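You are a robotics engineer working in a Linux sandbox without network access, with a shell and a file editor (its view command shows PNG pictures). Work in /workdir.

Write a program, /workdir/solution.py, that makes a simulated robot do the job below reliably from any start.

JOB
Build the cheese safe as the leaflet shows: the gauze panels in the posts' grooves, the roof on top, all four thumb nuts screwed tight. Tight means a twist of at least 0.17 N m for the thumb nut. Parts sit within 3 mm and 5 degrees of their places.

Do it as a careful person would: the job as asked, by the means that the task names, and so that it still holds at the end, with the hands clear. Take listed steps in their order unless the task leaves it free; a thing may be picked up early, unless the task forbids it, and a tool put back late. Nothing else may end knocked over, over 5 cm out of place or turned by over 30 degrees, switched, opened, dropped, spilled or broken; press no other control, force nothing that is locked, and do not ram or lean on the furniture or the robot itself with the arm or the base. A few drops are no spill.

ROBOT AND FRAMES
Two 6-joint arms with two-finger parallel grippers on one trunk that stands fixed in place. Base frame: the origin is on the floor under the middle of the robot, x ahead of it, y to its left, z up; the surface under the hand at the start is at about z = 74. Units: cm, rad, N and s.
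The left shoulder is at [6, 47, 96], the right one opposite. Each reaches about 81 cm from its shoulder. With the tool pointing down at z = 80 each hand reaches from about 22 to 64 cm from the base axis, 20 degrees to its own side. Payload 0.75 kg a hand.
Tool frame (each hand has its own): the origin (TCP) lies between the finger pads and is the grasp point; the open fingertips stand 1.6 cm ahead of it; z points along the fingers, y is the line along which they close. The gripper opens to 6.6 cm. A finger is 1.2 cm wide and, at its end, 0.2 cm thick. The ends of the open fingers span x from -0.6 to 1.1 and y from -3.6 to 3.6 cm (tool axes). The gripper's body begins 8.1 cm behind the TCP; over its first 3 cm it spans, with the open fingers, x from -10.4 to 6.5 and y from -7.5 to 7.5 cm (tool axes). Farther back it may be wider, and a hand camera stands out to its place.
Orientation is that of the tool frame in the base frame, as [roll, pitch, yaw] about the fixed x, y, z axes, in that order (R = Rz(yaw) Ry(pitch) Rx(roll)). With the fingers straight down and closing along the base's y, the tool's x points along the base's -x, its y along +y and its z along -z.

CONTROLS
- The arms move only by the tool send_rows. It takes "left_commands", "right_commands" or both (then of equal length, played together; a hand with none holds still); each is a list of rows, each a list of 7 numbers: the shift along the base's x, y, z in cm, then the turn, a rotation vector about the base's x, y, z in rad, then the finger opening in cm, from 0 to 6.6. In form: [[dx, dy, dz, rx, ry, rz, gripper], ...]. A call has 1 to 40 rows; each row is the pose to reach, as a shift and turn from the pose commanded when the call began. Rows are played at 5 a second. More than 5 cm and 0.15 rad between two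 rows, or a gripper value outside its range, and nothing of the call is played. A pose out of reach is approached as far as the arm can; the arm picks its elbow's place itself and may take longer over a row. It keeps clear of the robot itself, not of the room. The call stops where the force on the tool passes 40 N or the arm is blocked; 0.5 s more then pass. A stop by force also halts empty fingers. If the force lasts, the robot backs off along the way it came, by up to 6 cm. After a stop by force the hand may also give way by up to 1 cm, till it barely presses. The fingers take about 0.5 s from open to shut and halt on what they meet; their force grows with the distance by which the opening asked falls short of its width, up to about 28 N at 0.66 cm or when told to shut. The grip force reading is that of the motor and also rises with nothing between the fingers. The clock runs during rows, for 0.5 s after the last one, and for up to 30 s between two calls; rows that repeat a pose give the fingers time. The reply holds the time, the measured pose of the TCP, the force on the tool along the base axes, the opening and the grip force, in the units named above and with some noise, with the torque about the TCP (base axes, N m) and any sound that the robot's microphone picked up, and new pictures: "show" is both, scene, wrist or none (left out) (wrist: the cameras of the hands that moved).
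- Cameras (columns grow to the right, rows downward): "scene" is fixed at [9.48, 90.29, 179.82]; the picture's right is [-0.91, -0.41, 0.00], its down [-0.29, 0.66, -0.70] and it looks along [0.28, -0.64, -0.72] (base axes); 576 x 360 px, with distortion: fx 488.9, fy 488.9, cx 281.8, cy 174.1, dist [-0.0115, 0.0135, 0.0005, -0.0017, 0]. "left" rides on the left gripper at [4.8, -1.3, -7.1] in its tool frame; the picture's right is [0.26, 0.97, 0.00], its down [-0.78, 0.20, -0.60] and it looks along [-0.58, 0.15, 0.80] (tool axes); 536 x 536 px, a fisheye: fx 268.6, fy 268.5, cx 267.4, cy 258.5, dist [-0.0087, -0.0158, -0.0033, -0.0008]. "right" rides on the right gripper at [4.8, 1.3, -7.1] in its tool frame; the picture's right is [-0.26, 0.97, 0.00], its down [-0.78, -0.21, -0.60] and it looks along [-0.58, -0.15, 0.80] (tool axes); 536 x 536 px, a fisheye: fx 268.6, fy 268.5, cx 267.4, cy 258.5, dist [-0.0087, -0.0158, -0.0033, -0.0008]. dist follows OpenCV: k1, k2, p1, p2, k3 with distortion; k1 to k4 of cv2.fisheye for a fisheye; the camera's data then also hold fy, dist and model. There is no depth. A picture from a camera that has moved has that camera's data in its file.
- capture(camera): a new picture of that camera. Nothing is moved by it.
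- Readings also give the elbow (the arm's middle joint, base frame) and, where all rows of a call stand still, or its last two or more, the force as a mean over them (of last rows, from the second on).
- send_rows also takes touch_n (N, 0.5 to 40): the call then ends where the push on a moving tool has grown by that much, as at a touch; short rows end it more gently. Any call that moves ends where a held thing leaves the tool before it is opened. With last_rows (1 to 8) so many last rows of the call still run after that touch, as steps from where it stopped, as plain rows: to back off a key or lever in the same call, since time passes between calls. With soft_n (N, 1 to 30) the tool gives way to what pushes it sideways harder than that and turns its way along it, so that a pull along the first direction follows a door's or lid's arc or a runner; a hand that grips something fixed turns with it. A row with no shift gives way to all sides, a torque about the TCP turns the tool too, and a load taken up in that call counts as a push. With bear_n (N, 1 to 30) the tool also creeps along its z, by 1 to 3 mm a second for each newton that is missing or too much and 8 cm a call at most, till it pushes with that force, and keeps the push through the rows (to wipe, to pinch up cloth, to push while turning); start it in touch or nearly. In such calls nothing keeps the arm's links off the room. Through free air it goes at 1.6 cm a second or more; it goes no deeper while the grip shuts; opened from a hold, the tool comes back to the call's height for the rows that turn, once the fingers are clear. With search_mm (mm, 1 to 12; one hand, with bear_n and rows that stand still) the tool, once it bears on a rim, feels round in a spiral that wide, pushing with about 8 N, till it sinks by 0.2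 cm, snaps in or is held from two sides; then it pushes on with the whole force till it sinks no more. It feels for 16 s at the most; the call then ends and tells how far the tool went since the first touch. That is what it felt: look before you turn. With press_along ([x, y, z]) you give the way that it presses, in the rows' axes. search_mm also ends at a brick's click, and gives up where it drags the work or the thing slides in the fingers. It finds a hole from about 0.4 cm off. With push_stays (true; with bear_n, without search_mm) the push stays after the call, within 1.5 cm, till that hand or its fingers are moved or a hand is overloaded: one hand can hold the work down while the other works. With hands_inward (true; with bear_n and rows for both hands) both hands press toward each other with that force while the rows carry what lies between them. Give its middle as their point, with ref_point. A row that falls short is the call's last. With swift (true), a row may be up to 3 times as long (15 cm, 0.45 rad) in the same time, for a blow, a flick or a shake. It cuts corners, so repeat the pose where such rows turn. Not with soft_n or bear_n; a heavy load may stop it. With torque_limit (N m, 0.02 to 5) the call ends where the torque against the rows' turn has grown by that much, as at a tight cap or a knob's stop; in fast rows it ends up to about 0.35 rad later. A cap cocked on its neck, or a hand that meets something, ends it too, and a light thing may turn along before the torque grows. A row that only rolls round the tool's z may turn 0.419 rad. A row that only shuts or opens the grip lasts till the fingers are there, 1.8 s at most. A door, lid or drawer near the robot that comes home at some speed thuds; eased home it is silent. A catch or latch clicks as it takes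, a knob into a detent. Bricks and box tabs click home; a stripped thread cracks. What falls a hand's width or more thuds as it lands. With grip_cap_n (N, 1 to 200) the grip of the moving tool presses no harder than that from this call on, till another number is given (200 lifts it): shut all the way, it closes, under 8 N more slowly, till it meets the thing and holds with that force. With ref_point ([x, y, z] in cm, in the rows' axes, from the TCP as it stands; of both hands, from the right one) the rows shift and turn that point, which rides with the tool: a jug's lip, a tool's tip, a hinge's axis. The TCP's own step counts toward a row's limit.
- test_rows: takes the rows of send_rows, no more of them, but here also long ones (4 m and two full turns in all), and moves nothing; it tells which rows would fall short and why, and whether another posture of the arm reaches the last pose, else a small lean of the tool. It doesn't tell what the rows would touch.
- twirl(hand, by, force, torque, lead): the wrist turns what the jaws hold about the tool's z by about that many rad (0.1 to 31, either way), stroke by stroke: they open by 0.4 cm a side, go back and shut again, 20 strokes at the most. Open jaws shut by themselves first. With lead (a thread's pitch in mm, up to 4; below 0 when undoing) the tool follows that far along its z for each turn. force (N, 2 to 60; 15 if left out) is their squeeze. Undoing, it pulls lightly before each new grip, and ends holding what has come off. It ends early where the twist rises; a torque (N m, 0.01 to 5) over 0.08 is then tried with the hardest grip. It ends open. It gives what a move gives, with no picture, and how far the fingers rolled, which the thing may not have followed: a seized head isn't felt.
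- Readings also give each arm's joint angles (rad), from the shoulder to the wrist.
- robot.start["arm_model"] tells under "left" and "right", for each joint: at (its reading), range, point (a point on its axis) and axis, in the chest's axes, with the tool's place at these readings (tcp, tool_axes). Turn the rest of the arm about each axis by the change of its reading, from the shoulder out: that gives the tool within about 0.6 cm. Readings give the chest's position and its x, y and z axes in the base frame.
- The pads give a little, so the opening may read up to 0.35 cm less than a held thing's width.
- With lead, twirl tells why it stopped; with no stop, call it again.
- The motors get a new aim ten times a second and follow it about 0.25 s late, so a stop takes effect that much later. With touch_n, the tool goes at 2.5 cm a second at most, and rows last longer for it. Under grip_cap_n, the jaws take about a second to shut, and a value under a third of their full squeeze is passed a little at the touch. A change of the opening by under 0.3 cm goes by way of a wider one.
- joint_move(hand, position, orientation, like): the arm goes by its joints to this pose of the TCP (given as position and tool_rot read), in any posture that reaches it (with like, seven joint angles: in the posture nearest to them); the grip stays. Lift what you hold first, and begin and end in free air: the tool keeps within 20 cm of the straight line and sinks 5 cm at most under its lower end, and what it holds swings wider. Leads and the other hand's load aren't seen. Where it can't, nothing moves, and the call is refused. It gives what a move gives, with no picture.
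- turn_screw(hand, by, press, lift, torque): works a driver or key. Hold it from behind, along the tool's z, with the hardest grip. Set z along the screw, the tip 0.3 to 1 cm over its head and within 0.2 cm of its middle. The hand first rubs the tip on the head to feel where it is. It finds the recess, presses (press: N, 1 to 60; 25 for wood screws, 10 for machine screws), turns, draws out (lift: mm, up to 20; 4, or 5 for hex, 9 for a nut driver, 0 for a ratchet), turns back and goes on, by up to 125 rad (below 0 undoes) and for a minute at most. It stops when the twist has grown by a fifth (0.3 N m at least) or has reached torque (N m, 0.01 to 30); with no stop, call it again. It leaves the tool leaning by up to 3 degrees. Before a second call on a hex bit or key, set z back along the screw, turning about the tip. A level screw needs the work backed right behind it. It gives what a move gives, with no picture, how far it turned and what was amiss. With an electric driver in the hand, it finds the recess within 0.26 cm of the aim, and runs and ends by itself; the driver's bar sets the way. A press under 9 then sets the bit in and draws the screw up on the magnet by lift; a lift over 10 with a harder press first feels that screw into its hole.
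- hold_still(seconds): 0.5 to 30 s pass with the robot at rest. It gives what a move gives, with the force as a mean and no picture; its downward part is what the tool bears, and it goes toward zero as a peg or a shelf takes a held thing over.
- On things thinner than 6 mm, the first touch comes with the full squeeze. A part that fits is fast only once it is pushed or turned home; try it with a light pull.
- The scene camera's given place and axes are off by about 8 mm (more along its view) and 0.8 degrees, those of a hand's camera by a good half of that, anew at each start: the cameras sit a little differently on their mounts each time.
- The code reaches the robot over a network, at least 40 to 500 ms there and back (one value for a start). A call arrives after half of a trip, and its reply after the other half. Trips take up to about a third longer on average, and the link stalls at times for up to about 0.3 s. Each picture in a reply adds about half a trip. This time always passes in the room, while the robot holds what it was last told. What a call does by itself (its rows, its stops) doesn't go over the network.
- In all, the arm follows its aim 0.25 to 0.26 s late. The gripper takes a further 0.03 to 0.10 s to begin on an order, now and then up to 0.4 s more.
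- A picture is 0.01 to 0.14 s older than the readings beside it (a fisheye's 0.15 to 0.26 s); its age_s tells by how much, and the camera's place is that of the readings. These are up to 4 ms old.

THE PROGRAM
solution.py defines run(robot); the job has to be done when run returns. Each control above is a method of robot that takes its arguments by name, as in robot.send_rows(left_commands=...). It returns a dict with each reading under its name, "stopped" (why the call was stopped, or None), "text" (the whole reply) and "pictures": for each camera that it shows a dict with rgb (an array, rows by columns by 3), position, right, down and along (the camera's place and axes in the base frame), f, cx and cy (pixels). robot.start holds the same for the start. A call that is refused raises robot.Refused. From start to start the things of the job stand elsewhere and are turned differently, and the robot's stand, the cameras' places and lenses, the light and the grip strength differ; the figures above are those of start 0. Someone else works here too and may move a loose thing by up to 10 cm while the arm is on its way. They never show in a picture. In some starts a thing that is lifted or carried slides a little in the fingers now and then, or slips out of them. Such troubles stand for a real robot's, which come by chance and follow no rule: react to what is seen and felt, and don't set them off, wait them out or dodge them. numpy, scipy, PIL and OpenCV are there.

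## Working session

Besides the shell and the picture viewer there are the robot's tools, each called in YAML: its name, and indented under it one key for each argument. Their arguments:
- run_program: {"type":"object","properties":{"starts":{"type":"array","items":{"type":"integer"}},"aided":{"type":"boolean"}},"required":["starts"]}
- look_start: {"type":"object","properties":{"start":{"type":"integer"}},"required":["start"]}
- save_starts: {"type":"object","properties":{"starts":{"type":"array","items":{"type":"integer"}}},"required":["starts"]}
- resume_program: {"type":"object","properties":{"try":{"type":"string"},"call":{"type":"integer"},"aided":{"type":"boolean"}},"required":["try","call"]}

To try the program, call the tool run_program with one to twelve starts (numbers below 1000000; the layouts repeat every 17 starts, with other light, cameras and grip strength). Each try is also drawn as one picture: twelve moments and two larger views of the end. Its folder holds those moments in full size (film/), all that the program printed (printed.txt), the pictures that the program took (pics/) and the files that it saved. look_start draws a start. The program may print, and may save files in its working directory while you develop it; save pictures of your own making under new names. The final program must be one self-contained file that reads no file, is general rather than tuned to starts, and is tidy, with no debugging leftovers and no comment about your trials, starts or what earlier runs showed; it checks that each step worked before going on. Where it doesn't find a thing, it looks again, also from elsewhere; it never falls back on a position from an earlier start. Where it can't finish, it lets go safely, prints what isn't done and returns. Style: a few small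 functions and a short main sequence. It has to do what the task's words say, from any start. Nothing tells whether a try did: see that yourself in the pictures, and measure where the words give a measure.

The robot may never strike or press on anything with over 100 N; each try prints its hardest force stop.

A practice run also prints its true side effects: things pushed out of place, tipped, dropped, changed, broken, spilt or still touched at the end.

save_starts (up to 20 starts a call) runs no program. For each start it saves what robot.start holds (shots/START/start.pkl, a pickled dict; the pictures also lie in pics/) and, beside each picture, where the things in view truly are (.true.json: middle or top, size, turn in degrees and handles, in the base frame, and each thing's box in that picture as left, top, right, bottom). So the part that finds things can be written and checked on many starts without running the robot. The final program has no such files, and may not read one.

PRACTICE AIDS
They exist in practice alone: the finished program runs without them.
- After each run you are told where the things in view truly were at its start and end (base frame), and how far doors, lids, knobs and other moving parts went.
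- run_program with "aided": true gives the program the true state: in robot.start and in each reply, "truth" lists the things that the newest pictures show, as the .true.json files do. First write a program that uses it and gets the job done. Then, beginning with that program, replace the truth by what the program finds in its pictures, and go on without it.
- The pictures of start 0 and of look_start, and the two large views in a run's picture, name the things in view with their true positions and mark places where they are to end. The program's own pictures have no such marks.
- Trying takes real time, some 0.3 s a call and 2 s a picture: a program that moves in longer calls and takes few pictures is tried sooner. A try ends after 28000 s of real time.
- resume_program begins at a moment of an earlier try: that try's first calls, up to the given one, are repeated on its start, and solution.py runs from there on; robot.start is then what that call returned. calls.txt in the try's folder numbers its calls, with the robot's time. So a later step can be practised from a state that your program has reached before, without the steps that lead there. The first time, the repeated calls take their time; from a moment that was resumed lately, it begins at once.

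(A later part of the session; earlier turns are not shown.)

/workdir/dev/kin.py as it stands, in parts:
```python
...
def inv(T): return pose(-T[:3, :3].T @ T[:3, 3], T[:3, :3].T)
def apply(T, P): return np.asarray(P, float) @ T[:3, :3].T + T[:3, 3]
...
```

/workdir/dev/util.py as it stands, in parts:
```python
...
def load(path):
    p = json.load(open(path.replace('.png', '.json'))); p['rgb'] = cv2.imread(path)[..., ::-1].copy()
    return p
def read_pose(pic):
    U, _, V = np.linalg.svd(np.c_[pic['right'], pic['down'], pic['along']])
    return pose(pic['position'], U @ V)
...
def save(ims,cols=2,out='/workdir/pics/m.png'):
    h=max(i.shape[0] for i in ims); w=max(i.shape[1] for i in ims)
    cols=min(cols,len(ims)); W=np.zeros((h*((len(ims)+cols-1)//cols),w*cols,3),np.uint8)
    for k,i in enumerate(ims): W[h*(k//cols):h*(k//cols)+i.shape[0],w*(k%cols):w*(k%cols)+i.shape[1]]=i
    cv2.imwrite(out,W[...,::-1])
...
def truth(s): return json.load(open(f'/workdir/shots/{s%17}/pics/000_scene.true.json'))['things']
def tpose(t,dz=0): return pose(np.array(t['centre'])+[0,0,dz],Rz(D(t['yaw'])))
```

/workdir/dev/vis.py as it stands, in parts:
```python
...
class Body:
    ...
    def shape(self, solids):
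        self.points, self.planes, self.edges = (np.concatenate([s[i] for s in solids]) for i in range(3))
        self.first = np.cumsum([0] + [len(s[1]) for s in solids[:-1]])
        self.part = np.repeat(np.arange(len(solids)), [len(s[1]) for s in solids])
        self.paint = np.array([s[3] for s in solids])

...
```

```bash
cd /workdir; cat dev/kin.py dev/vis.py dev/shapes.py
```

```text
import numpy as np
from scipy.spatial.transform import Rotation as Ro

SIDE = {'left': -1.0, 'right': 1.0}
def Rx(a): c, s = np.cos(a), np.sin(a); return np.array([[1, 0, 0], [0, c, -s], [0, s, c]])
def Ry(a): c, s = np.cos(a), np.sin(a); return np.array([[c, 0, s], [0, 1, 0], [-s, 0, c]])
def Rz(a): c, s = np.cos(a), np.sin(a); return np.array([[c, -s, 0], [s, c, 0], [0, 0, 1]])
def pose(p=(0, 0, 0), R=np.eye(3)):
    T = np.eye(4); T[:3, :3] = R; T[:3, 3] = p
    return T
def inv(T): return pose(-T[:3, :3].T @ T[:3, 3], T[:3, :3].T)
def apply(T, P): return np.asarray(P, float) @ T[:3, :3].T + T[:3, 3]
def rotvec(R): return Ro.from_matrix(R).as_rotvec()
def turn(w): return Ro.from_rotvec(w).as_matrix()
def twist(x): return pose(x[:3], turn(x[3:]))
def untwist(T): return np.r_[T[:3, 3], rotvec(T[:3, :3])]
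def wrap(a): return (a + np.pi) % (2 * np.pi) - np.pi
UPPER, FORE, HAND = np.array([5.955, 0, 30.0]), 30.0, 19.97
def fk(h, q, U=UPPER, F=FORE, H=HAND):
    s = SIDE[h]
    A = Rz(s * q[0]); B = A @ Ry(q[1] + q[2])
    R = B @ Rz(s * q[3]) @ Ry(q[4]) @ Rz(s * q[5])
    p = np.array([6, -47 * s, 96]) + A @ Ry(q[1]) @ U + B[:, 2] * F + R[:, 2] * H
    return pose(p, R)
def joints(r, h): return np.delete(np.array(r[h + '_joint angles'], float), 2)
def tool(r, h): return pose(r[h + '_position'], Ro.from_euler('xyz', r[h + '_tool_rot']).as_matrix())
LOW = np.array([-3.054, -1.815, 0.035, -3.054, -1.832, -3.054]); HIGH = np.array([3.054, 1.221, 3.106, 3.054, 2.199, 3.054])
def ik(h, T):
    """Elbow-up, wrist-down joint angles for a tool pose, or None."""
    s = SIDE[h]; w = T[:3, 3] - HAND * T[:3, 2] - [6, -47 * s, 96]
    a = np.arctan2(w[1], w[0]); d = np.linalg.norm(w); u = np.linalg.norm(UPPER)
    c = (d * d - u * u - FORE ** 2) / (2 * u * FORE)
    if abs(c) > 1: return None
    bend = np.arccos(c); off = np.arctan2(UPPER[0], UPPER[2])
    q1 = np.arctan2(np.hypot(w[0], w[1]), w[2]) - np.arctan2(FORE * np.sin(bend), u + FORE * c) - off
    q2 = bend + off
    W = (Rz(a) @ Ry(q1 + q2)).T @ T[:3, :3]
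    return np.array([s * a, q1, q2, s * np.arctan2(W[1, 2], W[0, 2]), np.arccos(np.clip(W[2, 2], -1, 1)), s * np.arctan2(W[2, 1], -W[2, 0])])
def jac(h, q):
    T = fk(h, q); J = np.zeros((6, 6))
    for i in range(6):
        U = fk(h, q + 1e-5 * np.eye(6)[i])
        J[:, i] = np.r_[U[:3, 3] - T[:3, 3], rotvec(U[:3, :3] @ T[:3, :3].T)] / 1e-5
    return J
def down(yaw, lean=0.0):
    """Tool pointing down, its camera looking toward yaw; lean tips the fingers that way."""
    return Rz(yaw) @ Ry(np.pi - lean)
import cv2
from scipy.ndimage import maximum_filter1d
from scipy.spatial import ConvexHull

TABLE_Z = 74.0
COLOUR = dict(table=(80, 120, 170), wood=(222, 192, 135), pale=(222, 192, 152), slate=(82, 92, 112), hole=(52, 40, 27),
              green=(95, 155, 118), gauze=(135, 130, 125), brass=(190, 155, 80), knurl=(85, 70, 40), handle=(135, 90, 70),
              finger=(28, 28, 30))
PAINT = {name: i for i, name in enumerate(COLOUR)}
RGB = np.array(list(COLOUR.values()), float)


def features(rgb):
    """Brightness, warmth and greenness; the last two hardly change with shade."""
    r, g, b = np.moveaxis(np.asarray(rgb, np.float32), -1, 0)
    s = r + g + b + 30
    return np.stack([0.5 * np.log(s), 2 * (r - b) / s, 1.5 * (2 * g - r - b) / s], -1)


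def solid(points, paint, edges=True):
    """A convex solid: its corners, face planes, edges and paint."""
    points = np.array(points, float)
    planes = np.unique(ConvexHull(points).equations.round(6) + 0.0, axis=0)
    on = np.abs(points @ planes[:, :3].T + planes[:, 3]) < 1e-3
    i, j = np.nonzero(np.triu(on.astype(int) @ on.T >= 2, 1) & edges)
    return points, planes, np.stack([points[i], points[j]], 1), PAINT[paint]


def box(x, y, z, paint, edges=True):
    x, y, z = ((-v / 2, v / 2) if np.isscalar(v) else v for v in (x, y, z))
    return solid([(a, b, c) for a in x for b in y for c in z], paint, edges)


def disc(x, y, width, z, paint, sides=12, edges=True):
    a = np.arange(sides) * 2 * np.pi / sides
    r = width / 2 * (1 + (np.pi / sides) ** 2 / 3)
    return solid([(x + r * np.cos(t), y + r * np.sin(t), c) for t in a for c in z], paint, edges)


def around(c, size):
    return c - size / 2, c + size / 2


class Body:
    """Convex solids at a pose T."""

    def __init__(self, solids, T, sigma=None):
        self.T, self.score, self.count = T, 0, 0
        self.sigma = np.zeros(6) if sigma is None else np.array(sigma, float)  # DEV
        self.shape(solids)

    def shape(self, solids):
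        self.points, self.planes, self.edges = (np.concatenate([s[i] for s in solids]) for i in range(3))
        self.first = np.cumsum([0] + [len(s[1]) for s in solids[:-1]])
        self.part = np.repeat(np.arange(len(solids)), [len(s[1]) for s in solids])
        self.paint = np.array([s[3] for s in solids])

    def hit(self, origin, rays):
        """Which rays meet the body; the distance, paint and surface normal there."""
        o, d = apply(inv(self.T), origin), rays @ self.T[:3, :3] + 1e-12
        a, b = (self.points.min(0) - o) / d, (self.points.max(0) - o) / d
        near = np.flatnonzero(np.minimum(a, b).max(1).clip(0) <= np.maximum(a, b).min(1))
        facing = d[near] @ self.planes[:, :3].T
        t = -(self.planes[:, :3] @ o + self.planes[:, 3]) / facing
        front = np.where(facing < 0, t, -np.inf)
        enter = np.maximum.reduceat(front, self.first, 1)
        leave = np.minimum.reduceat(np.where(facing > 0, t, np.inf), self.first, 1)
        enter = np.where((enter <= leave) & (enter > 0), enter, np.inf)
        k = enter.argmin(1)
        face = np.where(self.part == k[:, None], front, -np.inf).argmax(1)
        return near, enter.min(1), self.paint[k], self.planes[face, :3] @ self.T[:3, :3].T

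    def outline(self, eye, step):
        """Points on the body's edges, about step rad apart as seen from eye, and the edges' directions."""
        a, b = apply(self.T, self.edges).transpose(1, 0, 2)
        length = np.linalg.norm(b - a, axis=1)
        n = (length / (step * np.linalg.norm((a + b) / 2 - eye, axis=1).clip(7))).astype(int).clip(1)
        k = np.repeat(np.arange(len(n)), n)
        share = (np.arange(len(k)) - (np.cumsum(n) - n)[k] + 0.7) / (n[k] + 0.4)
        return a[k] + share[:, None] * (b - a)[k], ((b - a) / length[:, None])[k]


class View:
    """A fisheye picture and the pose T of its camera."""

    def __init__(self, pic, T):
        self.rgb = np.ascontiguousarray(pic['rgb'][..., :3]).astype(np.float32)
        self.smooth = cv2.GaussianBlur(self.rgb, (0, 0), 0.7)
        self.feat = features(self.smooth)
        self.f, self.c = np.array([pic['f'], pic['fy']]), np.array([pic['cx'], pic['cy']])
        self.k, self.T = np.asarray(pic['dist'], float), T
        v, u = np.indices(self.rgb.shape[:2])
        self.free = (np.hypot(u - self.c[0], v - self.c[1]) < 0.985 * self.f[0]) & (np.minimum(u, v) > 3) & (np.maximum(u, v) < len(u) - 4)

    def _bend(self, t):
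        t2, k = np.minimum(t, 1.45) ** 2, self.k
        return 1 + t2 * (k[0] + t2 * (k[1] + t2 * (k[2] + t2 * k[3])))

    def pixel(self, P):
        P = apply(inv(self.T), P)
        r = np.hypot(P[..., 0], P[..., 1]) + 1e-9
        t = np.arctan2(r, P[..., 2])
        return P[..., :2] * (t * self._bend(t) / r)[..., None] * self.f + self.c

    def ray(self, uv):
        m = (np.asarray(uv, float) - self.c) / self.f
        t = d = np.hypot(m[..., 0], m[..., 1]) + 1e-9
        for _ in range(5):
            t = d / self._bend(t)
        return np.concatenate([m * (np.sin(t) / d)[..., None], np.cos(t)[..., None]], -1) @ self.T[:3, :3].T

    def sees(self, uv):
        i = np.clip(np.round(uv).astype(int), 0, len(self.free) - 1)
        return self.free[i[..., 1], i[..., 0]]

    def cast(self, bodies, uv):
        """Distance, paint and normal of what the pixels should show; the table where no body is."""
        rays, eye = self.ray(uv), self.T[:3, 3]
        dist = (TABLE_Z - 0.03 - eye[2]) / np.minimum(rays[:, 2], -0.02) + 5.0
        paint, normal = np.zeros(len(rays), int), np.tile([0, 0, 1.0], (len(rays), 1))
        for body in bodies:
            i, d, p, n = body.hit(eye, rays)
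            m = d < dist[i]
            dist[i[m]], paint[i[m]], normal[i[m]] = d[m], p[m], n[m]
        return dist, paint, normal


def sample(image, uv):
    uv = uv.astype(np.float32)
    return cv2.remap(image, uv[..., 0], uv[..., 1], cv2.INTER_LINEAR, borderMode=cv2.BORDER_REPLICATE)


def visible_edges(view, bodies, used, step):
    """Edge points that show in the view: place, pixel, normal, owner and the expected change of colour across each."""
    eye = view.T[:3, 3]
    parts = [b.outline(eye, step / view.f[0]) for b in used]
    P, D = (np.concatenate([p[i] for p in parts]) for i in (0, 1))
    owner = np.concatenate([np.full(len(p[0]), i) for i, p in enumerate(parts)])
    uv = view.pixel(P)
    t = view.pixel(P + 0.01 * D) - uv
    size = np.linalg.norm(t, axis=1)
    m = view.sees(uv) & (size > 0.003)
    P, uv, owner, n = P[m], uv[m], owner[m], np.c_[-t[m, 1], t[m, 0]] / size[m, None]
    far = np.linalg.norm(P - eye, axis=1)
    (d0, p0, n0), (d1, p1, n1) = (view.cast(bodies, uv + s * 0.03 * n) for s in (-1, 1))
    differs = (p0 != p1) | (np.abs(d0 - d1) > 0.15) | ((n0 * n1).sum(1) < 0.7)
    m = differs & (np.abs(np.minimum(d0, d1) - far) < 0.06)
    P, uv, owner, n, p0, p1, n0, n1 = (a[m] for a in (P, uv, owner, n, p0, p1, n0, n1))
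    (_, q0, m0), (_, q1, m1) = (view.cast(bodies, uv + s * 1.8 * n) for s in (-1, 1))
    clean = (q0 == p0) & (q1 == p1) & ((m0 * n0).sum(1) > 0.7) & ((m1 * n1).sum(1) > 0.7)
    a, b = (features(RGB[p] * (0.66 + 0.34 * k[:, 2:].clip(0, 1))) for p, k in ((q0, m0), (q1, m1)))
    return P, uv, n, owner, b - a, clean


def edge_strength(view, uv, n, change, reach):
    """For each point, how well an edge of the expected kind fits at each offset along its normal."""
    s = np.arange(-reach - 1, reach + 1.1, 0.5)
    at = uv[:, None] + s[:, None] * n[:, None]
    t = np.c_[n[:, 1], -n[:, 0]][:, None]
    f = (sample(view.feat, at + t) + sample(view.feat, at - t)) / 2
    grad = f[:, 4:] - f[:, :-4]
    size = np.linalg.norm(change, axis=1)[:, None]
    signed = (grad * (change / (size + 1e-6))[:, None]).sum(2).clip(0)
    total = np.linalg.norm(grad, axis=2) + 1e-6
    g = np.where(size > 0.22, signed ** 2 / total, total)
    g = np.where(g >= maximum_filter1d(g, 5, axis=1), g, 0) * view.sees(at[:, 2:-2])
    return s[2:-2], g * g / (g * g + (0.03 + 0.13 * size) ** 2)


def exact_edge(view, uv, n, offset):
    """Sub-pixel offset of the colour step that lies near the given one."""
    s = np.linspace(-2, 2, 9)
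    t = np.c_[n[:, 1], -n[:, 0]][:, None]
    for _ in range(2):
        at = uv[:, None] + (offset[:, None] + s)[..., None] * n[:, None]
        c = sample(view.rgb, at + t) + sample(view.rgb, at) + sample(view.rgb, at - t)
        d = c[:, -1:] - c[:, :1]
        level = ((c - c[:, :1]) * d).sum(2) / ((d * d).sum(2) + 1e-3)
        offset = offset + np.clip(2 - 0.5 * (level.sum(1) - 0.5), -0.7, 0.7)
    return offset


def fit(view, used, others=(), cam_sigma=None, reach=(20, 8, 4, 3), step=4.0):
    """Move the camera and the used bodies, within their sigmas, till their edges lie on those in the picture."""
    rng = np.random.default_rng(0)
    things = [view] + list(used)
    sigma = np.concatenate([np.zeros(6) if cam_sigma is None else cam_sigma] + [b.sigma for b in used])
    free, start = sigma > 0, [t.T for t in things]
    sd = sigma[free]
    for b in used:
        b.score = b.count = 0
    for far in reach:
        P, uv, n, owner, change, clean = visible_edges(view, list(used) + list(others), used, step)
        if len(P) < 6:
            return
        slope = np.stack([((view.pixel(P + 1e-3 * e) - uv) * n).sum(1) / 1e-3 for e in np.eye(3)], 1)
        J = np.zeros((len(P), len(sigma)))
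        for i, t in enumerate(things):
            m = owner == i - 1 if i else owner >= 0
            g, p = slope[m] @ t.T[:3, :3], apply(inv(t.T), P[m])
            J[m, 6 * i:6 * i + 6] = np.c_[g, np.cross(p, g)] * (1 if i else -1)
        J = J[:, free] * sd
        moved = np.concatenate([untwist(inv(a) @ t.T) for a, t in zip(start, things)])[free] / sd
        s, g = edge_strength(view, uv, n, change, far)
        x, rows = np.zeros(len(sd)), np.arange(len(P))
        if far > 5:
            spread = np.linalg.cholesky(np.linalg.inv(np.eye(len(sd)) + J.T @ J / len(P) / (far / 2) ** 2 / 2))
            for width in (far / 4, far / 7, far / 12):
                soft = cv2.GaussianBlur(g.astype(np.float32), (0, 1), 2 * width, sigmaY=0.01) * (5 * width)
                X = x + rng.normal(size=(700, len(sd))) @ spread.T * rng.uniform(0.2, 1.2, (700, 1))
                X[0] = x
                i = np.clip(np.round((X @ J.T - s[0]) * 2).astype(int), 0, len(s) - 1)
                x = X[(np.minimum(soft, 1)[rows, i].sum(1) - 1.0 * ((X + moved) ** 2).sum(1)).argmax()]
                spread = spread * 0.5
        for width in ((2.5, 1.5, 1.0) if far > 3 else (1.2, 0.8)):
            like = g * np.exp(-0.5 * ((s - (J @ x)[:, None]) / (1.5 * width)) ** 2)
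            k = like.argmax(1)
            found = s[k] if far > 4 else exact_edge(view, uv, n, s[k])
            for _ in range(4):
                miss = found - J @ x
                w = g[rows, k] * np.where(clean, 1, 0.15) / (1 + (miss / (0.7 * width)) ** 2) ** 2 / 0.8 ** 2
                H = J.T * w @ J + np.eye(len(sd))
                x = np.linalg.solve(H, J.T * w @ found - moved)
        full = np.zeros(len(sigma))
        full[free] = x * sd
        for i, t in enumerate(things):
            t.T = t.T @ twist(full[6 * i:6 * i + 6])
    good = (g[rows, k] > 0.3) & (np.abs(miss) < 1.0)
    doubt = np.zeros(len(sigma))
    doubt[free] = np.sqrt(np.diag(np.linalg.inv(H))) * sd
    view.doubt = doubt[:6]
    for i, b in enumerate(used):
        m = (owner == i) & ((np.linalg.norm(change, axis=1) > 0.1) | good)
        b.count, b.score, b.doubt = int(good[m].sum()), good[m].sum() / max(m.sum(), 1), doubt[6 * i + 6:6 * i + 12]
    view.last = (P, uv + (J @ x)[:, None] * n, n, owner, miss, good, w)  # DEV
CORNERS = np.array([(1, 1), (-1, 1), (-1, -1), (1, -1)]) * (8.5, 6.5)
BASE = [box(21.4, 17.4, (-2, 0), 'wood'), box(13.6, 9.6, (-0.3, 0.005), 'slate')]
BASE += [box(around(x, 1.68), around(y, 1.68), (-0.3, 0.005), 'hole') for x, y in CORNERS]
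ROOF = [box(21.4, 17.4, (0, 0.8), 'wood')] + [disc(x, y, 0.9, (0.4, 0.805), 'hole') for x, y in CORNERS]
```

```bash
cd /workdir; cat dev/util.py dev/exphead.py dev/mont.py; cat dev/t5.py; cat dev/t6.py
```

```text
import json, pickle, glob, os, sys, time
import numpy as np
np.set_printoptions(precision=3,suppress=True,linewidth=200)
for _f in ('kin','vis','shapes'): exec(compile(open(f'/workdir/dev/{_f}.py').read(),_f,'exec'))
D=np.radians
def load(path):
    p = json.load(open(path.replace('.png', '.json'))); p['rgb'] = cv2.imread(path)[..., ::-1].copy()
    return p
def read_pose(pic):
    U, _, V = np.linalg.svd(np.c_[pic['right'], pic['down'], pic['along']])
    return pose(pic['position'], U @ V)
def darkmask(v):
    m=(cv2.GaussianBlur(v.rgb,(0,0),1).max(2)<62).astype(np.uint8)
    n,l,st,_=cv2.connectedComponentsWithStats(m)
    m=np.isin(l,[i for i in range(1,n) if st[i,4]>3000]).astype(np.uint8)
    m=cv2.morphologyEx(m,cv2.MORPH_CLOSE,np.ones((25,25),np.uint8))
    v.free&=cv2.dilate(m,np.ones((7,7),np.uint8))==0
def draw(v,s=1.5,crop=None,mask=True):
    im=v.rgb.astype(np.uint8).copy()
    if mask:
        e=cv2.morphologyEx(v.free.astype(np.uint8),cv2.MORPH_GRADIENT,np.ones((2,2),np.uint8))>0; im[e]=(200,0,200)
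    im=cv2.resize(im,None,fx=s,fy=s,interpolation=cv2.INTER_CUBIC)
    if hasattr(v,'last'):
        P,uv,n,owner,miss,good,w=v.last
        for p,g in zip(uv,good): cv2.circle(im,np.int32(((p+.5)*s-.5)*16),14,(0,255,0) if g else (255,0,0),-1,cv2.LINE_AA,4)
    if crop: im=im[int(crop[1]*s):int(crop[3]*s),int(crop[0]*s):int(crop[2]*s)]
    return im
def save(ims,cols=2,out='/workdir/pics/m.png'):
    h=max(i.shape[0] for i in ims); w=max(i.shape[1] for i in ims)
    cols=min(cols,len(ims)); W=np.zeros((h*((len(ims)+cols-1)//cols),w*cols,3),np.uint8)
    for k,i in enumerate(ims): W[h*(k//cols):h*(k//cols)+i.shape[0],w*(k%cols):w*(k%cols)+i.shape[1]]=i
    cv2.imwrite(out,W[...,::-1])
def ortho(v,T,xr,yr,z,res):
    X,Y=np.meshgrid(np.arange(xr[0],xr[1],res),np.arange(yr[1],yr[0],-res))
    uv=v.pixel(apply(T,np.stack([X,Y,0*X+z],-1))).astype(np.float32)
    return cv2.remap(v.rgb,uv[...,0],uv[...,1],cv2.INTER_CUBIC).clip(0,255).astype(np.uint8), v.sees(uv)
def truth(s): return json.load(open(f'/workdir/shots/{s%17}/pics/000_scene.true.json'))['things']
def tpose(t,dz=0): return pose(np.array(t['centre'])+[0,0,dz],Rz(D(t['yaw'])))
import pickle, time
LOG=[]
class Arm:
    def __init__(s, robot, h):
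        s.robot=robot; s.h=h; s.r=robot.start; s.cmd=tool(s.r,h); s.g=6.6
    def rows(s, Ts, g=None, tag='', **kw):
        if g is not None: s.g=g
        rows=[[*(T[:3,3]-s.cmd[:3,3]),*rotvec(T[:3,:3]@s.cmd[:3,:3].T),s.g] for T in Ts]
        r=s.robot.send_rows(**{s.h+'_commands':[[float(v) for v in x] for x in rows]},**kw)
        s.r=r; s.cmd=Ts[-1]; LOG.append(dict(r,h=s.h,cmd=s.cmd,tag=tag,wall=time.time()))
        if r['stopped']: print('STOP',r['stopped'],r['text'][:300])
        return r
    def go(s,T,g=None,hold=1,step=3,**kw):
        q0=ik(s.h,s.cmd); q1=ik(s.h,T)
        if q1 is None or (q1<LOW).any() or (q1>HIGH).any(): print('skip',T[:3,3],q1); return
        n=int(max(np.linalg.norm(T[:3,3]-s.cmd[:3,3])/step,np.linalg.norm(q1-q0)/0.12))+1
        Ts=[fk(s.h,q0+(q1-q0)*(i+1)/n) for i in range(n)]+[T]*hold
        while len(Ts)>40: s.rows(Ts[:30],g); Ts=Ts[30:]
        return s.rows(Ts,g,**kw)
import sys
from PIL import Image, ImageDraw
def mont(files,out,cols=3,scale=1.0,crop=None):
    ims=[Image.open(f).convert('RGB') for f in files]
    if crop: ims=[i.crop(crop) for i in ims]
    ims=[i.resize((int(i.width*scale),int(i.height*scale)),Image.LANCZOS) for i in ims]
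    w=max(i.width for i in ims);h=max(i.height for i in ims)
    cols=min(cols,len(ims))
    W=Image.new('RGB',(w*cols,h*((len(ims)+cols-1)//cols)))
    for k,i in enumerate(ims):
        ImageDraw.Draw(i).text((2,2),files[k].split('/')[-1][:-4],fill=(255,255,0))
        W.paste(i,(w*(k%cols),h*(k//cols)))
    W.save(out)
if __name__=='__main__':
    import argparse
    a=argparse.ArgumentParser(); a.add_argument('files',nargs='+'); a.add_argument('-o',default='/workdir/pics/m.png'); a.add_argument('-c',type=int,default=3); a.add_argument('-s',type=float,default=1.0); a.add_argument('--crop')
    a=a.parse_args()
    mont(a.files,a.o,a.c,a.s,tuple(map(int,a.crop.split(','))) if a.crop else None)
exec(open('/workdir/dev/util.py').read())
from scipy.optimize import least_squares
_,M=pickle.load(open('dev/t2.pkl','rb'))
L=pickle.load(open('runs/005_start19/log.pkl','rb'))
tr={t['name']:t for t in truth(19)}
cal={}
for h,sh,TB in (('left',BASE,tpose(tr['cheese safe base'],1)),('right',ROOF,tpose(tr['cheese safe roof'],-1.9))):
    obs=[]
    for r in L:
        if r['h']==h and r['tag'] in('view',):
            p=r['pictures'][h]; v=View(p,read_pose(p)); darkmask(v); b=Body(sh,TB)
            fit(v,[b],cam_sigma=[.5,.5,.5,.05,.05,.05],reach=(30,12,6,4,3)); fit(v,[b],cam_sigma=[.5,.5,.5,.05,.05,.05],reach=(3,3))
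            obs.append((ik(h,tool(r,h)),inv(v.T)@b.T))
            pass
    def res(x):
        B=TB@twist(x[12:18]); r=[untwist(inv(fk(h,q+x[6:12])@twist(x[:6]))@B@inv(C)@inv(M[h]))/[.05,.05,.05,.003,.003,.003] for q,C in obs]
        return np.r_[np.concatenate(r),x[:6]/[.4,.4,.4,.02,.02,.02],x[6:12]/.05,x[12:18]/[.03,.03,.01,.0005,.0005,.005]]
    r=least_squares(res,np.zeros(18)); x=r.x; print(x[:6],x[6:12],x[12:]); print(r.fun[:6*len(obs)].reshape(-1,6)*[.05,.05,.05,.003,.003,.003]); print('sd',np.sqrt(np.diag(np.linalg.inv(r.jac.T@r.jac)))[:12])
    cal[h]=twist(x[:6])@M[h]
pickle.dump(cal,open('dev/t5.pkl','wb'))
ims=[]
for h in SIDE:
    S=[r for r in L if r['h']==h and r['tag'] in('view','finger')][-5:]
    for r in (S[0],S[2]):
        v=View(r['pictures'][h],cal[h]); g=r[h+'_finger_gap']/2; print(g)
        im=(255*(v.rgb/255)**0.6).astype(np.uint8); im=cv2.resize(im,None,fx=2.5,fy=2.5,interpolation=cv2.INTER_CUBIC)
        for sg in(1,-1):
            for x in(-.6,0,.6):
                for z in (1.6,0,-2,-4): cv2.circle(im,np.int32(((v.pixel(np.array([x,sg*g,z]))+.5)*2.5-.5)*16),24,(255,0,0) if x>0 else (0,255,0),-1,cv2.LINE_AA,4)
        ims.append(im[400:1050,300:1100])
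save(ims)
exec(open('/workdir/dev/util.py').read())
from scipy.optimize import least_squares
from scipy.ndimage import distance_transform_edt, map_coordinates
_,M=pickle.load(open('dev/t2.pkl','rb')); cal=pickle.load(open('dev/t5.pkl','rb'))
L=pickle.load(open('runs/005_start19/log.pkl','rb'))
data=[]
for k,h in enumerate(SIDE):
    S=[r for r in L if r['h']==h and r['tag'] in('view','finger')][-7:]
    data+=[(k,View(r['pictures'][h],cal[h]),r[h+'_finger_gap']) for r in S]
T0=[cal['left'],cal['right']]
for run in ('003_start1','003_start2'):
    T0.append(M['right'])
    for f,g in zip(sorted(glob.glob(f'runs/{run}/pics/*right.png'))[1:7],(6.6,4.5,2.4,.6,0,6.6)): data.append((len(T0)-1,View(load(f),T0[-1]),g))
def lines(x,g):
    xa,xb,zt,yi,yo,xB,yB,xA,yA=x[:9]; out=[]
    for s in(1,-1):
        f=lambda p:np.array([p[0],s*(g/2+p[1]),p[2]])
        out+=[(f((xa,yi,zt)),f((xb,yi,zt)),5,0),(f((xb,yi,zt)),f((xB,yB,-3)),20,1),(f((xa,yo,zt)),f((xA,yA,-1.5)),12,2)]
    return out
def samples(x,k,v,g):
    v.T=twist(x[9+6*k:15+6*k])@T0[k]; P=[];Dd=[];kind=[]
    for j,(a,b,n,kd) in enumerate(lines(x,g)):
        near=(j<3)==(T0[k][1,3]>0)
        if kd<2 and (g<2 or (near and g<4)): continue
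        t=np.linspace(.15,.85,n)[:,None]; P.append(a+t*(b-a)); Dd.append(np.tile((b-a)/np.linalg.norm(b-a),(n,1))); kind+=[kd]*n
    P=np.concatenate(P); Dd=np.concatenate(Dd); uv=v.pixel(P); t=v.pixel(P+.01*Dd)-uv; t/=np.linalg.norm(t,axis=1)[:,None]
    return uv,np.c_[-t[:,1],t[:,0]],np.array(kind)
x=np.r_[.7,-.1,1.6,0,.1,-.9,.2,1.2,1.9,np.zeros(6*len(T0))]
for reach in (25,15,8,4,2,2):
    obs=[]
    for k,v,g in data:
        uv,n,kind=samples(x,k,v,g); s=np.arange(-reach,reach+.1,.5)
        pr=sample(v.smooth,uv[:,None]+s[:,None]*n[:,None]).sum(2); gr=np.abs(np.gradient(np.log(pr+60),axis=1))*np.exp(-.5*(s/reach)**2)
        o=exact_edge(v,uv,n,s[gr.argmax(1)]); obs.append((uv+o[:,None]*n,n))
    def res(x):
        r=[((samples(x,k,v,g)[0]-o)*n).sum(1) for (k,v,g),(o,n) in zip(data,obs)]
        pri=np.r_[[.03,.03,.06,.001,.001,.02]*2,[.4,.4,.4,.01,.01,.01]*2]
        return np.r_[np.concatenate(r),x[9:]/pri*.7,(x[2]-1.6)/.3,x[3:5]/.3]
    r=least_squares(res,x,loss='soft_l1',f_scale=.5); x=r.x; print(x[:9],np.median(np.abs(r.fun)))
print(x[9:].reshape(-1,6))
ims=[]
for k,v,g in [data[i] for i in(0,4,7,11,14,22)]:
    uv,n,kind=samples(x,k,v,g); v.last=(0,uv,0,0,0,kind>=0,0); ims.append(draw(v,1.5,(60,150,470,480),False))
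save(ims,3)
```

```bash
cd /workdir; ls runs/002_start0/pics | grep png; python3 dev/mont.py start0/pics/000_scene.png -s 2 -c 1; python3 -c "
import json
for t in json.load(open('shots/0/pics/000_scene.true.json'))['things']: print(t)
"; cat dev/exp4.py; cat dev/exp3.py
```

```text
000_left.png
000_right.png
000_scene.png
001_right.png
002_left.png
004_left.png
005_left.png
006_left.png
007_left.png
009_left.png
010_left.png
011_left.png
012_left.png
014_left.png
015_left.png
016_left.png
018_left.png
019_right.png
021_right.png
022_right.png
023_right.png
025_scene.png
{'name': 'cheese safe base', 'centre': [55.5, 5.8, 75.0], 'size': [21.4, 17.4, 2.0], 'yaw': 37.0, 'tilt': 0, 'foot_top_z': [74.0, 76.0], 'box': [221, 161, 305, 220]}
{'name': 'corner post', 'centre': [60.2, 42.2, 81.0], 'size': [2.4, 2.4, 12.7], 'yaw': -70.0, 'tilt': 0, 'foot_top_z': [74.7, 87.4], 'box': [167, 253, 187, 285]}
{'name': 'corner post', 'centre': [62.2, 37.1, 81.0], 'size': [2.4, 2.4, 12.7], 'yaw': -70.0, 'tilt': 0, 'foot_top_z': [74.7, 87.4], 'box': [173, 235, 191, 266]}
{'name': 'corner post', 'centre': [64.1, 31.9, 81.0], 'size': [2.4, 2.4, 12.7], 'yaw': -70.0, 'tilt': 0, 'foot_top_z': [74.7, 87.4], 'box': [177, 216, 195, 248]}
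{'name': 'corner post', 'centre': [66.0, 26.8, 81.0], 'size': [2.4, 2.4, 12.7], 'yaw': -70.0, 'tilt': 0, 'foot_top_z': [74.7, 87.4], 'box': [182, 199, 198, 231]}
{'name': 'short gauze panel', 'centre': [35.6, 37.7, 79.3], 'size': [11.7, 0.6, 9.7], 'yaw': -89.0, 'tilt': 0, 'foot_top_z': [74.5, 84.2], 'box': [267, 263, 290, 323]}
{'name': 'long gauze panel', 'centre': [40.4, 37.7, 79.3], 'size': [15.7, 0.6, 9.7], 'yaw': -89.0, 'tilt': 0, 'foot_top_z': [74.5, 84.2], 'box': [244, 250, 276, 323]}
{'name': 'short gauze panel', 'centre': [45.2, 37.8, 79.3], 'size': [11.7, 0.6, 9.7], 'yaw': -89.0, 'tilt': 0, 'foot_top_z': [74.5, 84.2], 'box': [228, 250, 255, 309]}
{'name': 'long gauze panel', 'centre': [50.0, 37.9, 79.3], 'size': [15.7, 0.6, 9.7], 'yaw': -89.0, 'tilt': 0, 'foot_top_z': [74.5, 84.2], 'box': [205, 237, 241, 309]}
{'name': 'cheese safe roof', 'centre': [47.3, -25.9, 75.9], 'size': [21.4, 17.4, 3.8], 'yaw': -89.0, 'tilt': 0, 'foot_top_z': [74.0, 77.8], 'box': [311, 105, 363, 143]}
{'name': 'thumb nut', 'centre': [59.4, -44.6, 74.6], 'size': [2.5, 2.5, 1.2], 'yaw': 158.0, 'tilt': 0, 'foot_top_z': [74.0, 75.2], 'box': [310, 87, 317, 93]}
{'name': 'thumb nut', 'centre': [69.2, -36.6, 74.6], 'size': [2.5, 2.5, 1.2], 'yaw': 56.0, 'tilt': 0, 'foot_top_z': [74.0, 75.2], 'box': [276, 93, 283, 100]}
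{'name': 'thumb nut', 'centre': [60.8, -26.6, 74.6], 'size': [2.5, 2.5, 1.2], 'yaw': 90.0, 'tilt': 0, 'foot_top_z': [74.0, 75.2]}
{'name': 'thumb nut', 'centre': [66.4, -17.0, 74.6], 'size': [2.5, 2.5, 1.2], 'yaw': 175.0, 'tilt': 0, 'foot_top_z': [74.0, 75.2]}
{'name': 'panel holder', 'centre': [42.8, 37.8, 75.1], 'size': [18.4, 18.4, 2.2], 'yaw': -89.0, 'tilt': 0, 'foot_top_z': [74.0, 76.2], 'box': [200, 252, 302, 342]}
{'name': 'post holder', 'centre': [63.1, 34.5, 75.0], 'size': [22.0, 5.6, 2.0], 'yaw': -70.0, 'tilt': 0, 'foot_top_z': [74.0, 76.0], 'box': [167, 220, 206, 295]}
def run(robot):
    try: main(robot)
    finally: pickle.dump(LOG,open('log.pkl','wb'))
def main(robot):
    D=np.radians
    np.set_printoptions(precision=2,suppress=True,linewidth=200)
    L=Arm(robot,'left'); R=Arm(robot,'right')
    def jm(A,T):
        r=robot.joint_move(hand=A.h,position=[float(v) for v in T[:3,3]],orientation=[float(v) for v in Ro.from_matrix(T[:3,:3]).as_euler('xyz')])
        A.r=r; A.cmd=T; LOG.append(dict(r,h=A.h,cmd=T,tag='jm',wall=time.time()))
    jm(R,pose([30,-40,98],down(0)))
    az=D(-52); A=Rz(az); T0=pose([38,6,90],down(az)); jm(L,T0)
    def step(d,n=1,tag='st'):
        r=L.rows([pose(T0[:3,3]+A@d,T0[:3,:3])]*n,tag=tag)
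        q=ik('left',tool(r,'left'))-ik('left',T0)
        print(np.array(d)*10,(tool(r,'left')[:3,3]-T0[:3,3])@A*10,(q*1000).round(0),np.array(r['left_contact_force'])@A)
    for k in range(1,17): step([0,k*.03,0])
    for k in range(15,5,-1): step([0,k*.03,0])
    for k in range(1,22): step([k*.05,.18,0])
    for k in range(20,-8,-2): step([k*.05,.18,0],3)
def run(robot):
    try: main(robot)
    finally: pickle.dump(LOG,open('log.pkl','wb'))
def main(robot):
    D=np.radians
    np.set_printoptions(precision=3,suppress=True,linewidth=200)
    L=Arm(robot,'left'); R=Arm(robot,'right')
    tr={t['name']:t for t in robot.start['truth']}
    b=np.array(tr['cheese safe base']['centre']); rf=np.array(tr['cheese safe roof']['centre'])
    def jm(A,T):
        t=time.time(); c=A.r['clock']
        r=robot.joint_move(hand=A.h,position=[float(v) for v in T[:3,3]],orientation=[float(v) for v in Ro.from_matrix(T[:3,:3]).as_euler('xyz')])
        A.r=r; A.cmd=T; LOG.append(dict(r,h=A.h,cmd=T,tag='jm',wall=time.time())); print('jm',r['clock']-c,time.time()-t,(ik(A.h,T)-ik(A.h,tool(r,A.h)))*1000,r['stopped'])
    jm(R,pose([30,-40,98],down(0)))
    rng=np.random.default_rng(0)
    for p in ([38,6,90],[32,15,96],[42,3,88]):
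        T0=pose(p,down(D(-30))); jm(L,T0); q0=ik('left',T0); cur=0; lag={1:[],-1:[]}
        for sg,n in ((1,4),(-1,4),(1,8),(-1,8),(1,2),(-1,2)):
            dirs=np.array([1,1,-1,1,1,1])
            r=L.rows([fk('left',q0+dirs*(cur+(sg*.025-cur)*(i+1)/n)) for i in range(n)],tag='ramp'); cur=sg*.025
            e=ik('left',L.cmd)-ik('left',tool(r,'left')); lag[sg].append(e); print(p,sg,n,(e*1000).round(1),r['left_contact_force'])
        a,c=np.mean(lag[1],0),np.mean(lag[-1],0); bias=(a+c)/2; dl=np.abs(a-c)/2; print('bias',bias*1000,'delta',dl*1000)
        for k in range(14):
            q=ik('left',tool(L.r,'left')); T=pose(T0[:3,3]+rng.uniform(-1,1,3)*(1.5 if k%2==0 else 0),T0[:3,:3]) if k%2==0 else T
            qd=ik('left',T); d=np.sign(qd-q)*(np.abs(qd-q)>0.0005); n=4
            r=L.rows([fk('left',q+(qd-q)*min(1,i/(n-1))+bias+dl*d) for i in range(n)],tag='comp')
            print('   ',k,'dq',((qd-q)*1000).round(0),'err',((ik('left',tool(r,'left'))-qd)*1000).round(1),'xyz',tool(r,'left')[:3,3]-T[:3,3])
    for A,c,sg in ((L,b,1),(R,rf,-1)):
        az=np.arctan2(c[1]-47*sg,c[0]-6)
        for d,yaw,lean in (((0,0,16),-120,0),((0,0,16),120,0),((0,0,12),60,20),((0,0,12),-60,20),((2,0,12),0,30),((-4,0,20),0,-10),((-2,0,8),0,0)):
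            A.go(pose(c+Rz(az)@d,down(az+D(yaw),D(lean))),hold=2,show='wrist',tag='view')
        for g in (4.5,2.4,0.6,0):
            A.rows([A.cmd]*5,g=g,show='wrist',tag='finger')
        A.go(pose([30,35*sg,98],down(0)),g=6.6)
```

View /workdir/pics/m.png

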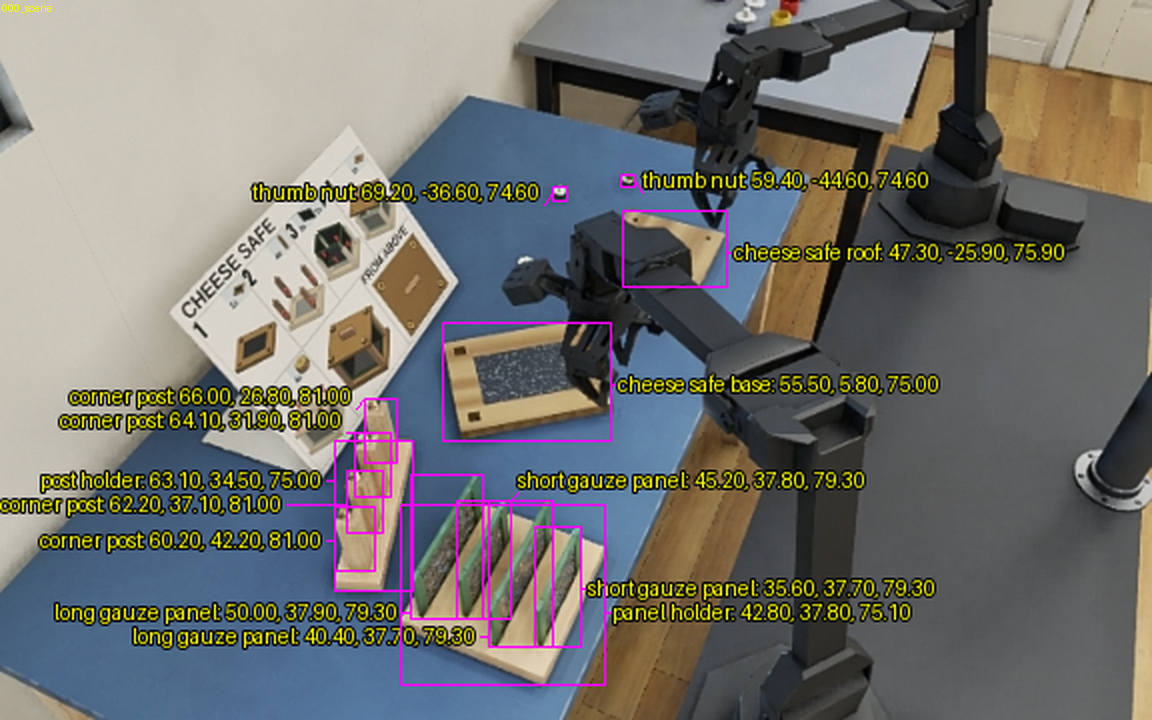

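```bash
cd /workdir; P=runs/002_start0/pics; python3 dev/mont.py $P/004_left.png $P/005_left.png $P/006_left.png $P/007_left.png $P/009_left.png $P/010_left.png $P/011_left.png $P/012_left.png $P/014_left.png -c 3 -s 1
```

```text
(no output)
```

View /workdir/pics/m.png

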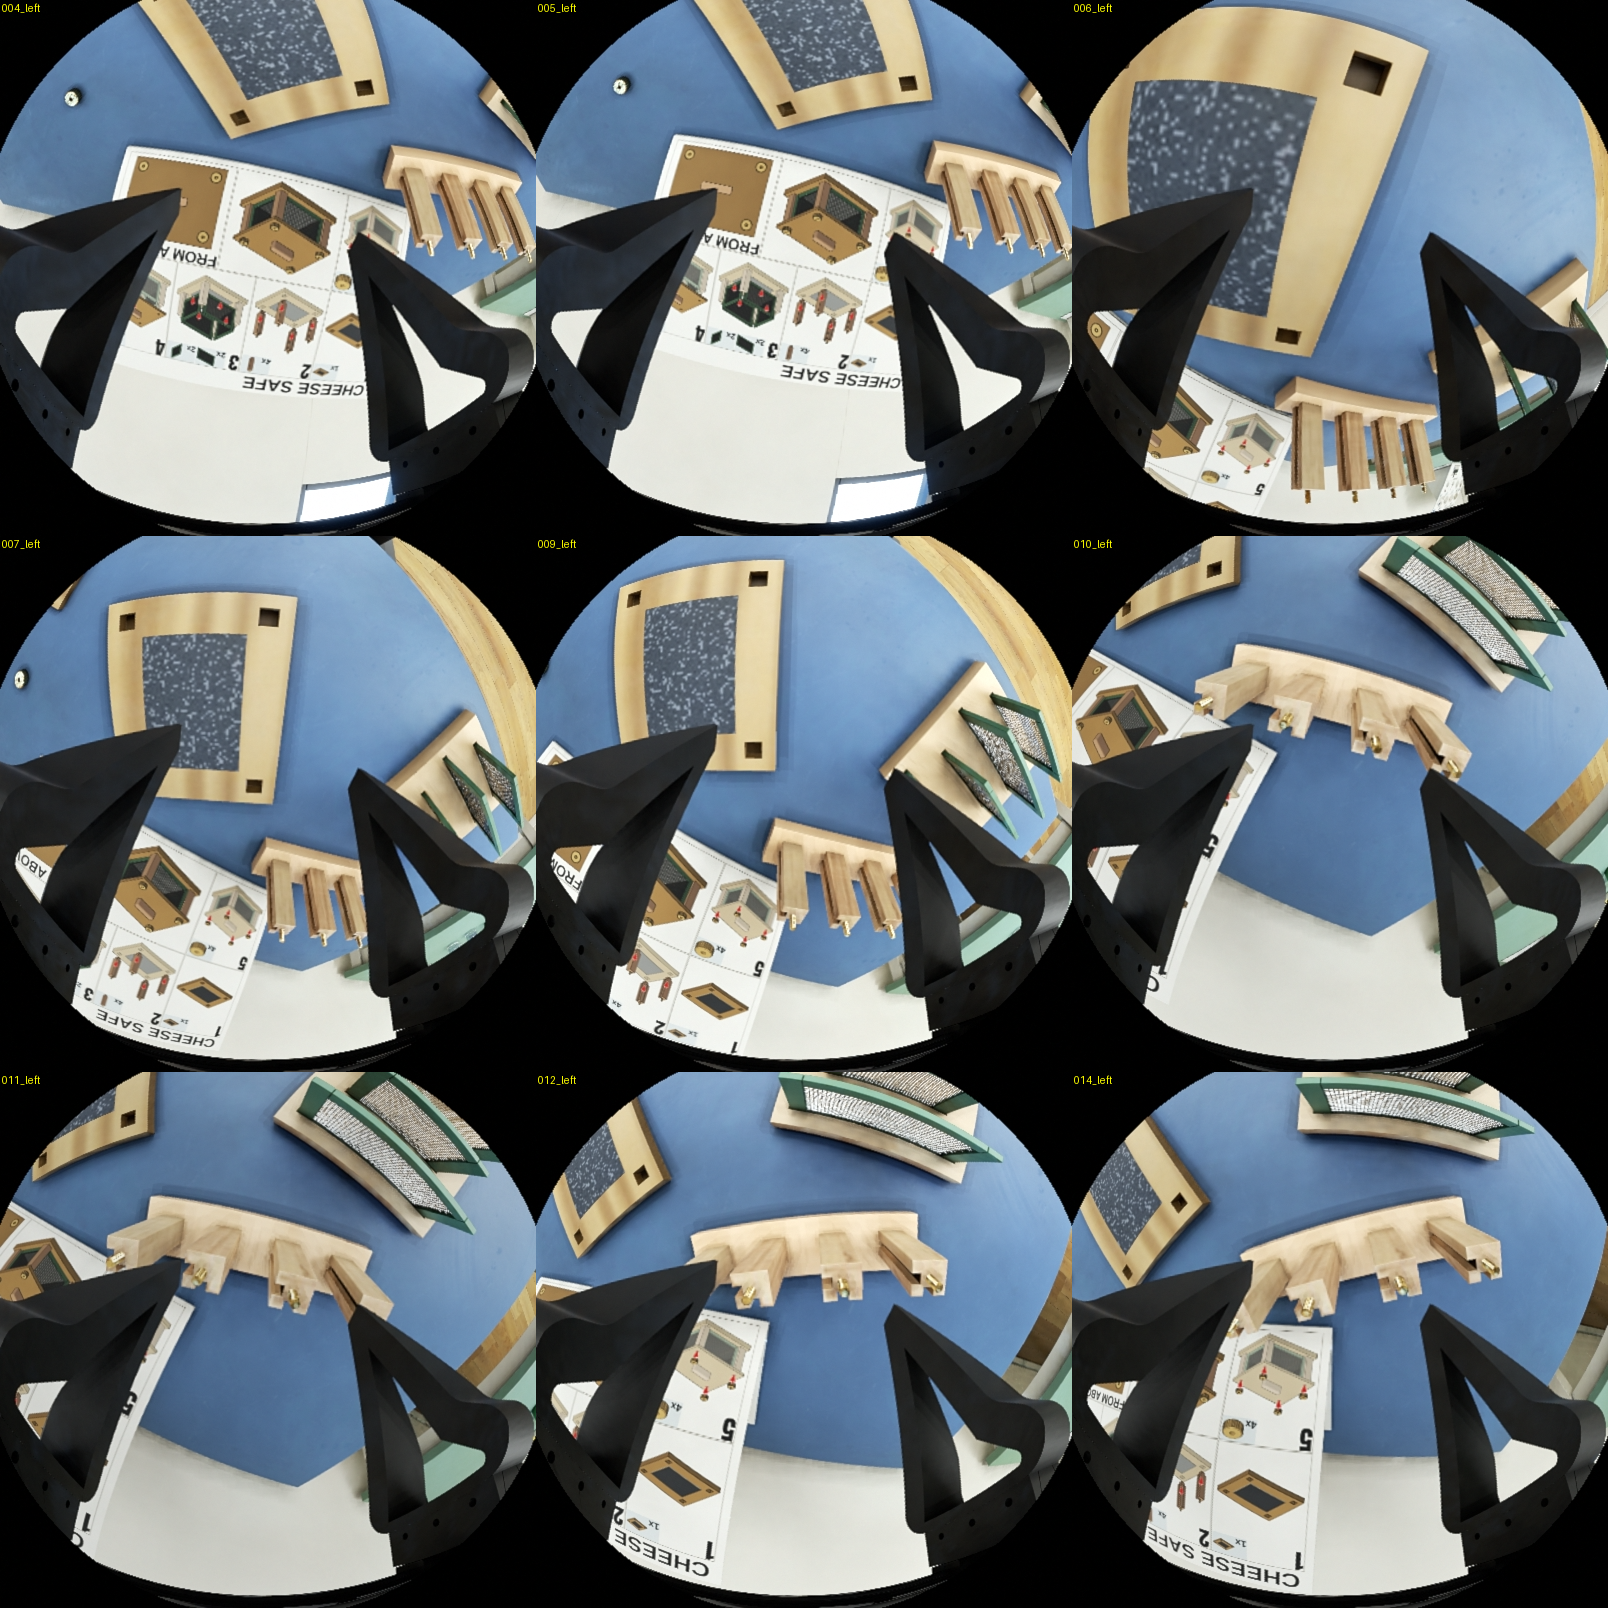

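```bash
cd /workdir; cat > dev/t7.py <<'E'
exec(open('/workdir/dev/util.py').read())
ims=[]
for s in range(17):
    S=3.0
    im=np.full((270,390,3),255,np.uint8)
    px=lambda p:np.int32(np.stack([195-np.asarray(p)[...,1]*S,270-(np.asarray(p)[...,0]-0)*S],-1))
    # ortho of the scene camera for the table edge
    p=load(f'shots/{s}/pics/000_scene.png'); T=read_pose(p)
    v,u=np.indices(im.shape[:2]); P=np.stack([(270-v)/S,(195-u)/S,0*u+74.],-1)
    C=apply(inv(T),P); uv=(C[...,:2]/C[...,2:]*p['f']+[p['cx'],p['cy']]).astype(np.float32)
    im=cv2.remap(p['rgb'],uv[...,0],uv[...,1],cv2.INTER_LINEAR); im=(im*.5+127).astype(np.uint8)
    for t in truth(s):
        c=np.array([(1,1),(-1,1),(-1,-1),(1,-1)])*t['size'][:2]/2
        col=(255,0,0) if 'base' in t['name'] or 'nut' in t['name'] else (0,0,0)
        cv2.polylines(im,[px(apply(tpose(t),np.c_[c,0*c[:,0]]))],True,col,1)
    for y in(47,-47): cv2.circle(im,tuple(px([6,y])),int(57.5*S),(0,0,255),1)
    cv2.putText(im,str(s),(5,20),0,.7,(0,0,0),2)
    ims.append(im)
    b=[t for t in truth(s) if 'base' in t['name']][0]; print(s,b['centre'],b['yaw'],[ (t['centre'][:2],t['yaw']) for t in truth(s) if t['name'] in('panel holder','cheese safe roof')])
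save(ims,4)
E
python3 dev/t7.py
```

```text
0 [55.5, 5.8, 75.0] 37.0 [([47.3, -25.9], -89.0), ([42.8, 37.8], -89.0)]
1 [36.6, 3.5, 75.0] -128.0 [([37.0, -29.9], -80.0), ([30.9, 33.6], -101.0)]
2 [38.1, 10.2, 75.0] -16.0 [([36.5, -17.6], -89.0), ([32.1, 40.2], -90.0)]
3 [41.9, 4.4, 75.0] 35.0 [([38.7, -26.2], -74.0), ([36.7, 32.4], -94.0)]
4 [47.7, 6.4, 75.0] 106.0 [([41.9, -27.6], -103.0), ([41.8, 34.7], -101.0)]
5 [43.6, -2.5, 75.0] -118.0 [([41.2, -31.7], 88.0)]
6 [44.3, 6.8, 75.0] 10.0 [([48.3, -43.2], -98.0)]
7 [45.8, 17.9, 75.0] 120.0 [([40.1, -15.7], -81.0), ([38.6, 49.8], -93.0)]
8 [40.1, 13.4, 75.0] 129.0 [([39.1, -21.8], 68.0), ([34.5, 43.0], -114.0)]
9 [38.7, 16.8, 75.0] -174.0 [([29.5, -15.1], -98.0), ([33.1, 39.9], -88.0)]
10 [48.1, 4.5, 75.0] 84.0 [([45.1, -37.2], -76.0), ([37.8, 34.3], -89.0)]
11 [33.1, 11.9, 75.0] 174.0 [([30.1, -26.1], 81.0), ([29.7, 35.9], -102.0)]
12 [40.4, 7.1, 75.0] 75.0 [([39.9, -32.3], -113.0), ([43.2, 32.4], -86.0)]
13 [42.5, -0.9, 75.0] -5.0 [([41.3, -29.8], -95.0), ([33.6, 31.2], -100.0)]
14 [34.7, 8.1, 75.0] 142.0 [([32.4, -30.7], 87.0), ([31.9, 33.7], -93.0)]
15 [50.1, -5.6, 75.0] 8.0 [([43.0, -42.2], 82.0), ([45.2, 30.5], -72.0)]
16 [49.1, 9.8, 75.0] -150.0 [([40.2, -24.8], -73.0), ([40.6, 39.6], -106.0)]
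```

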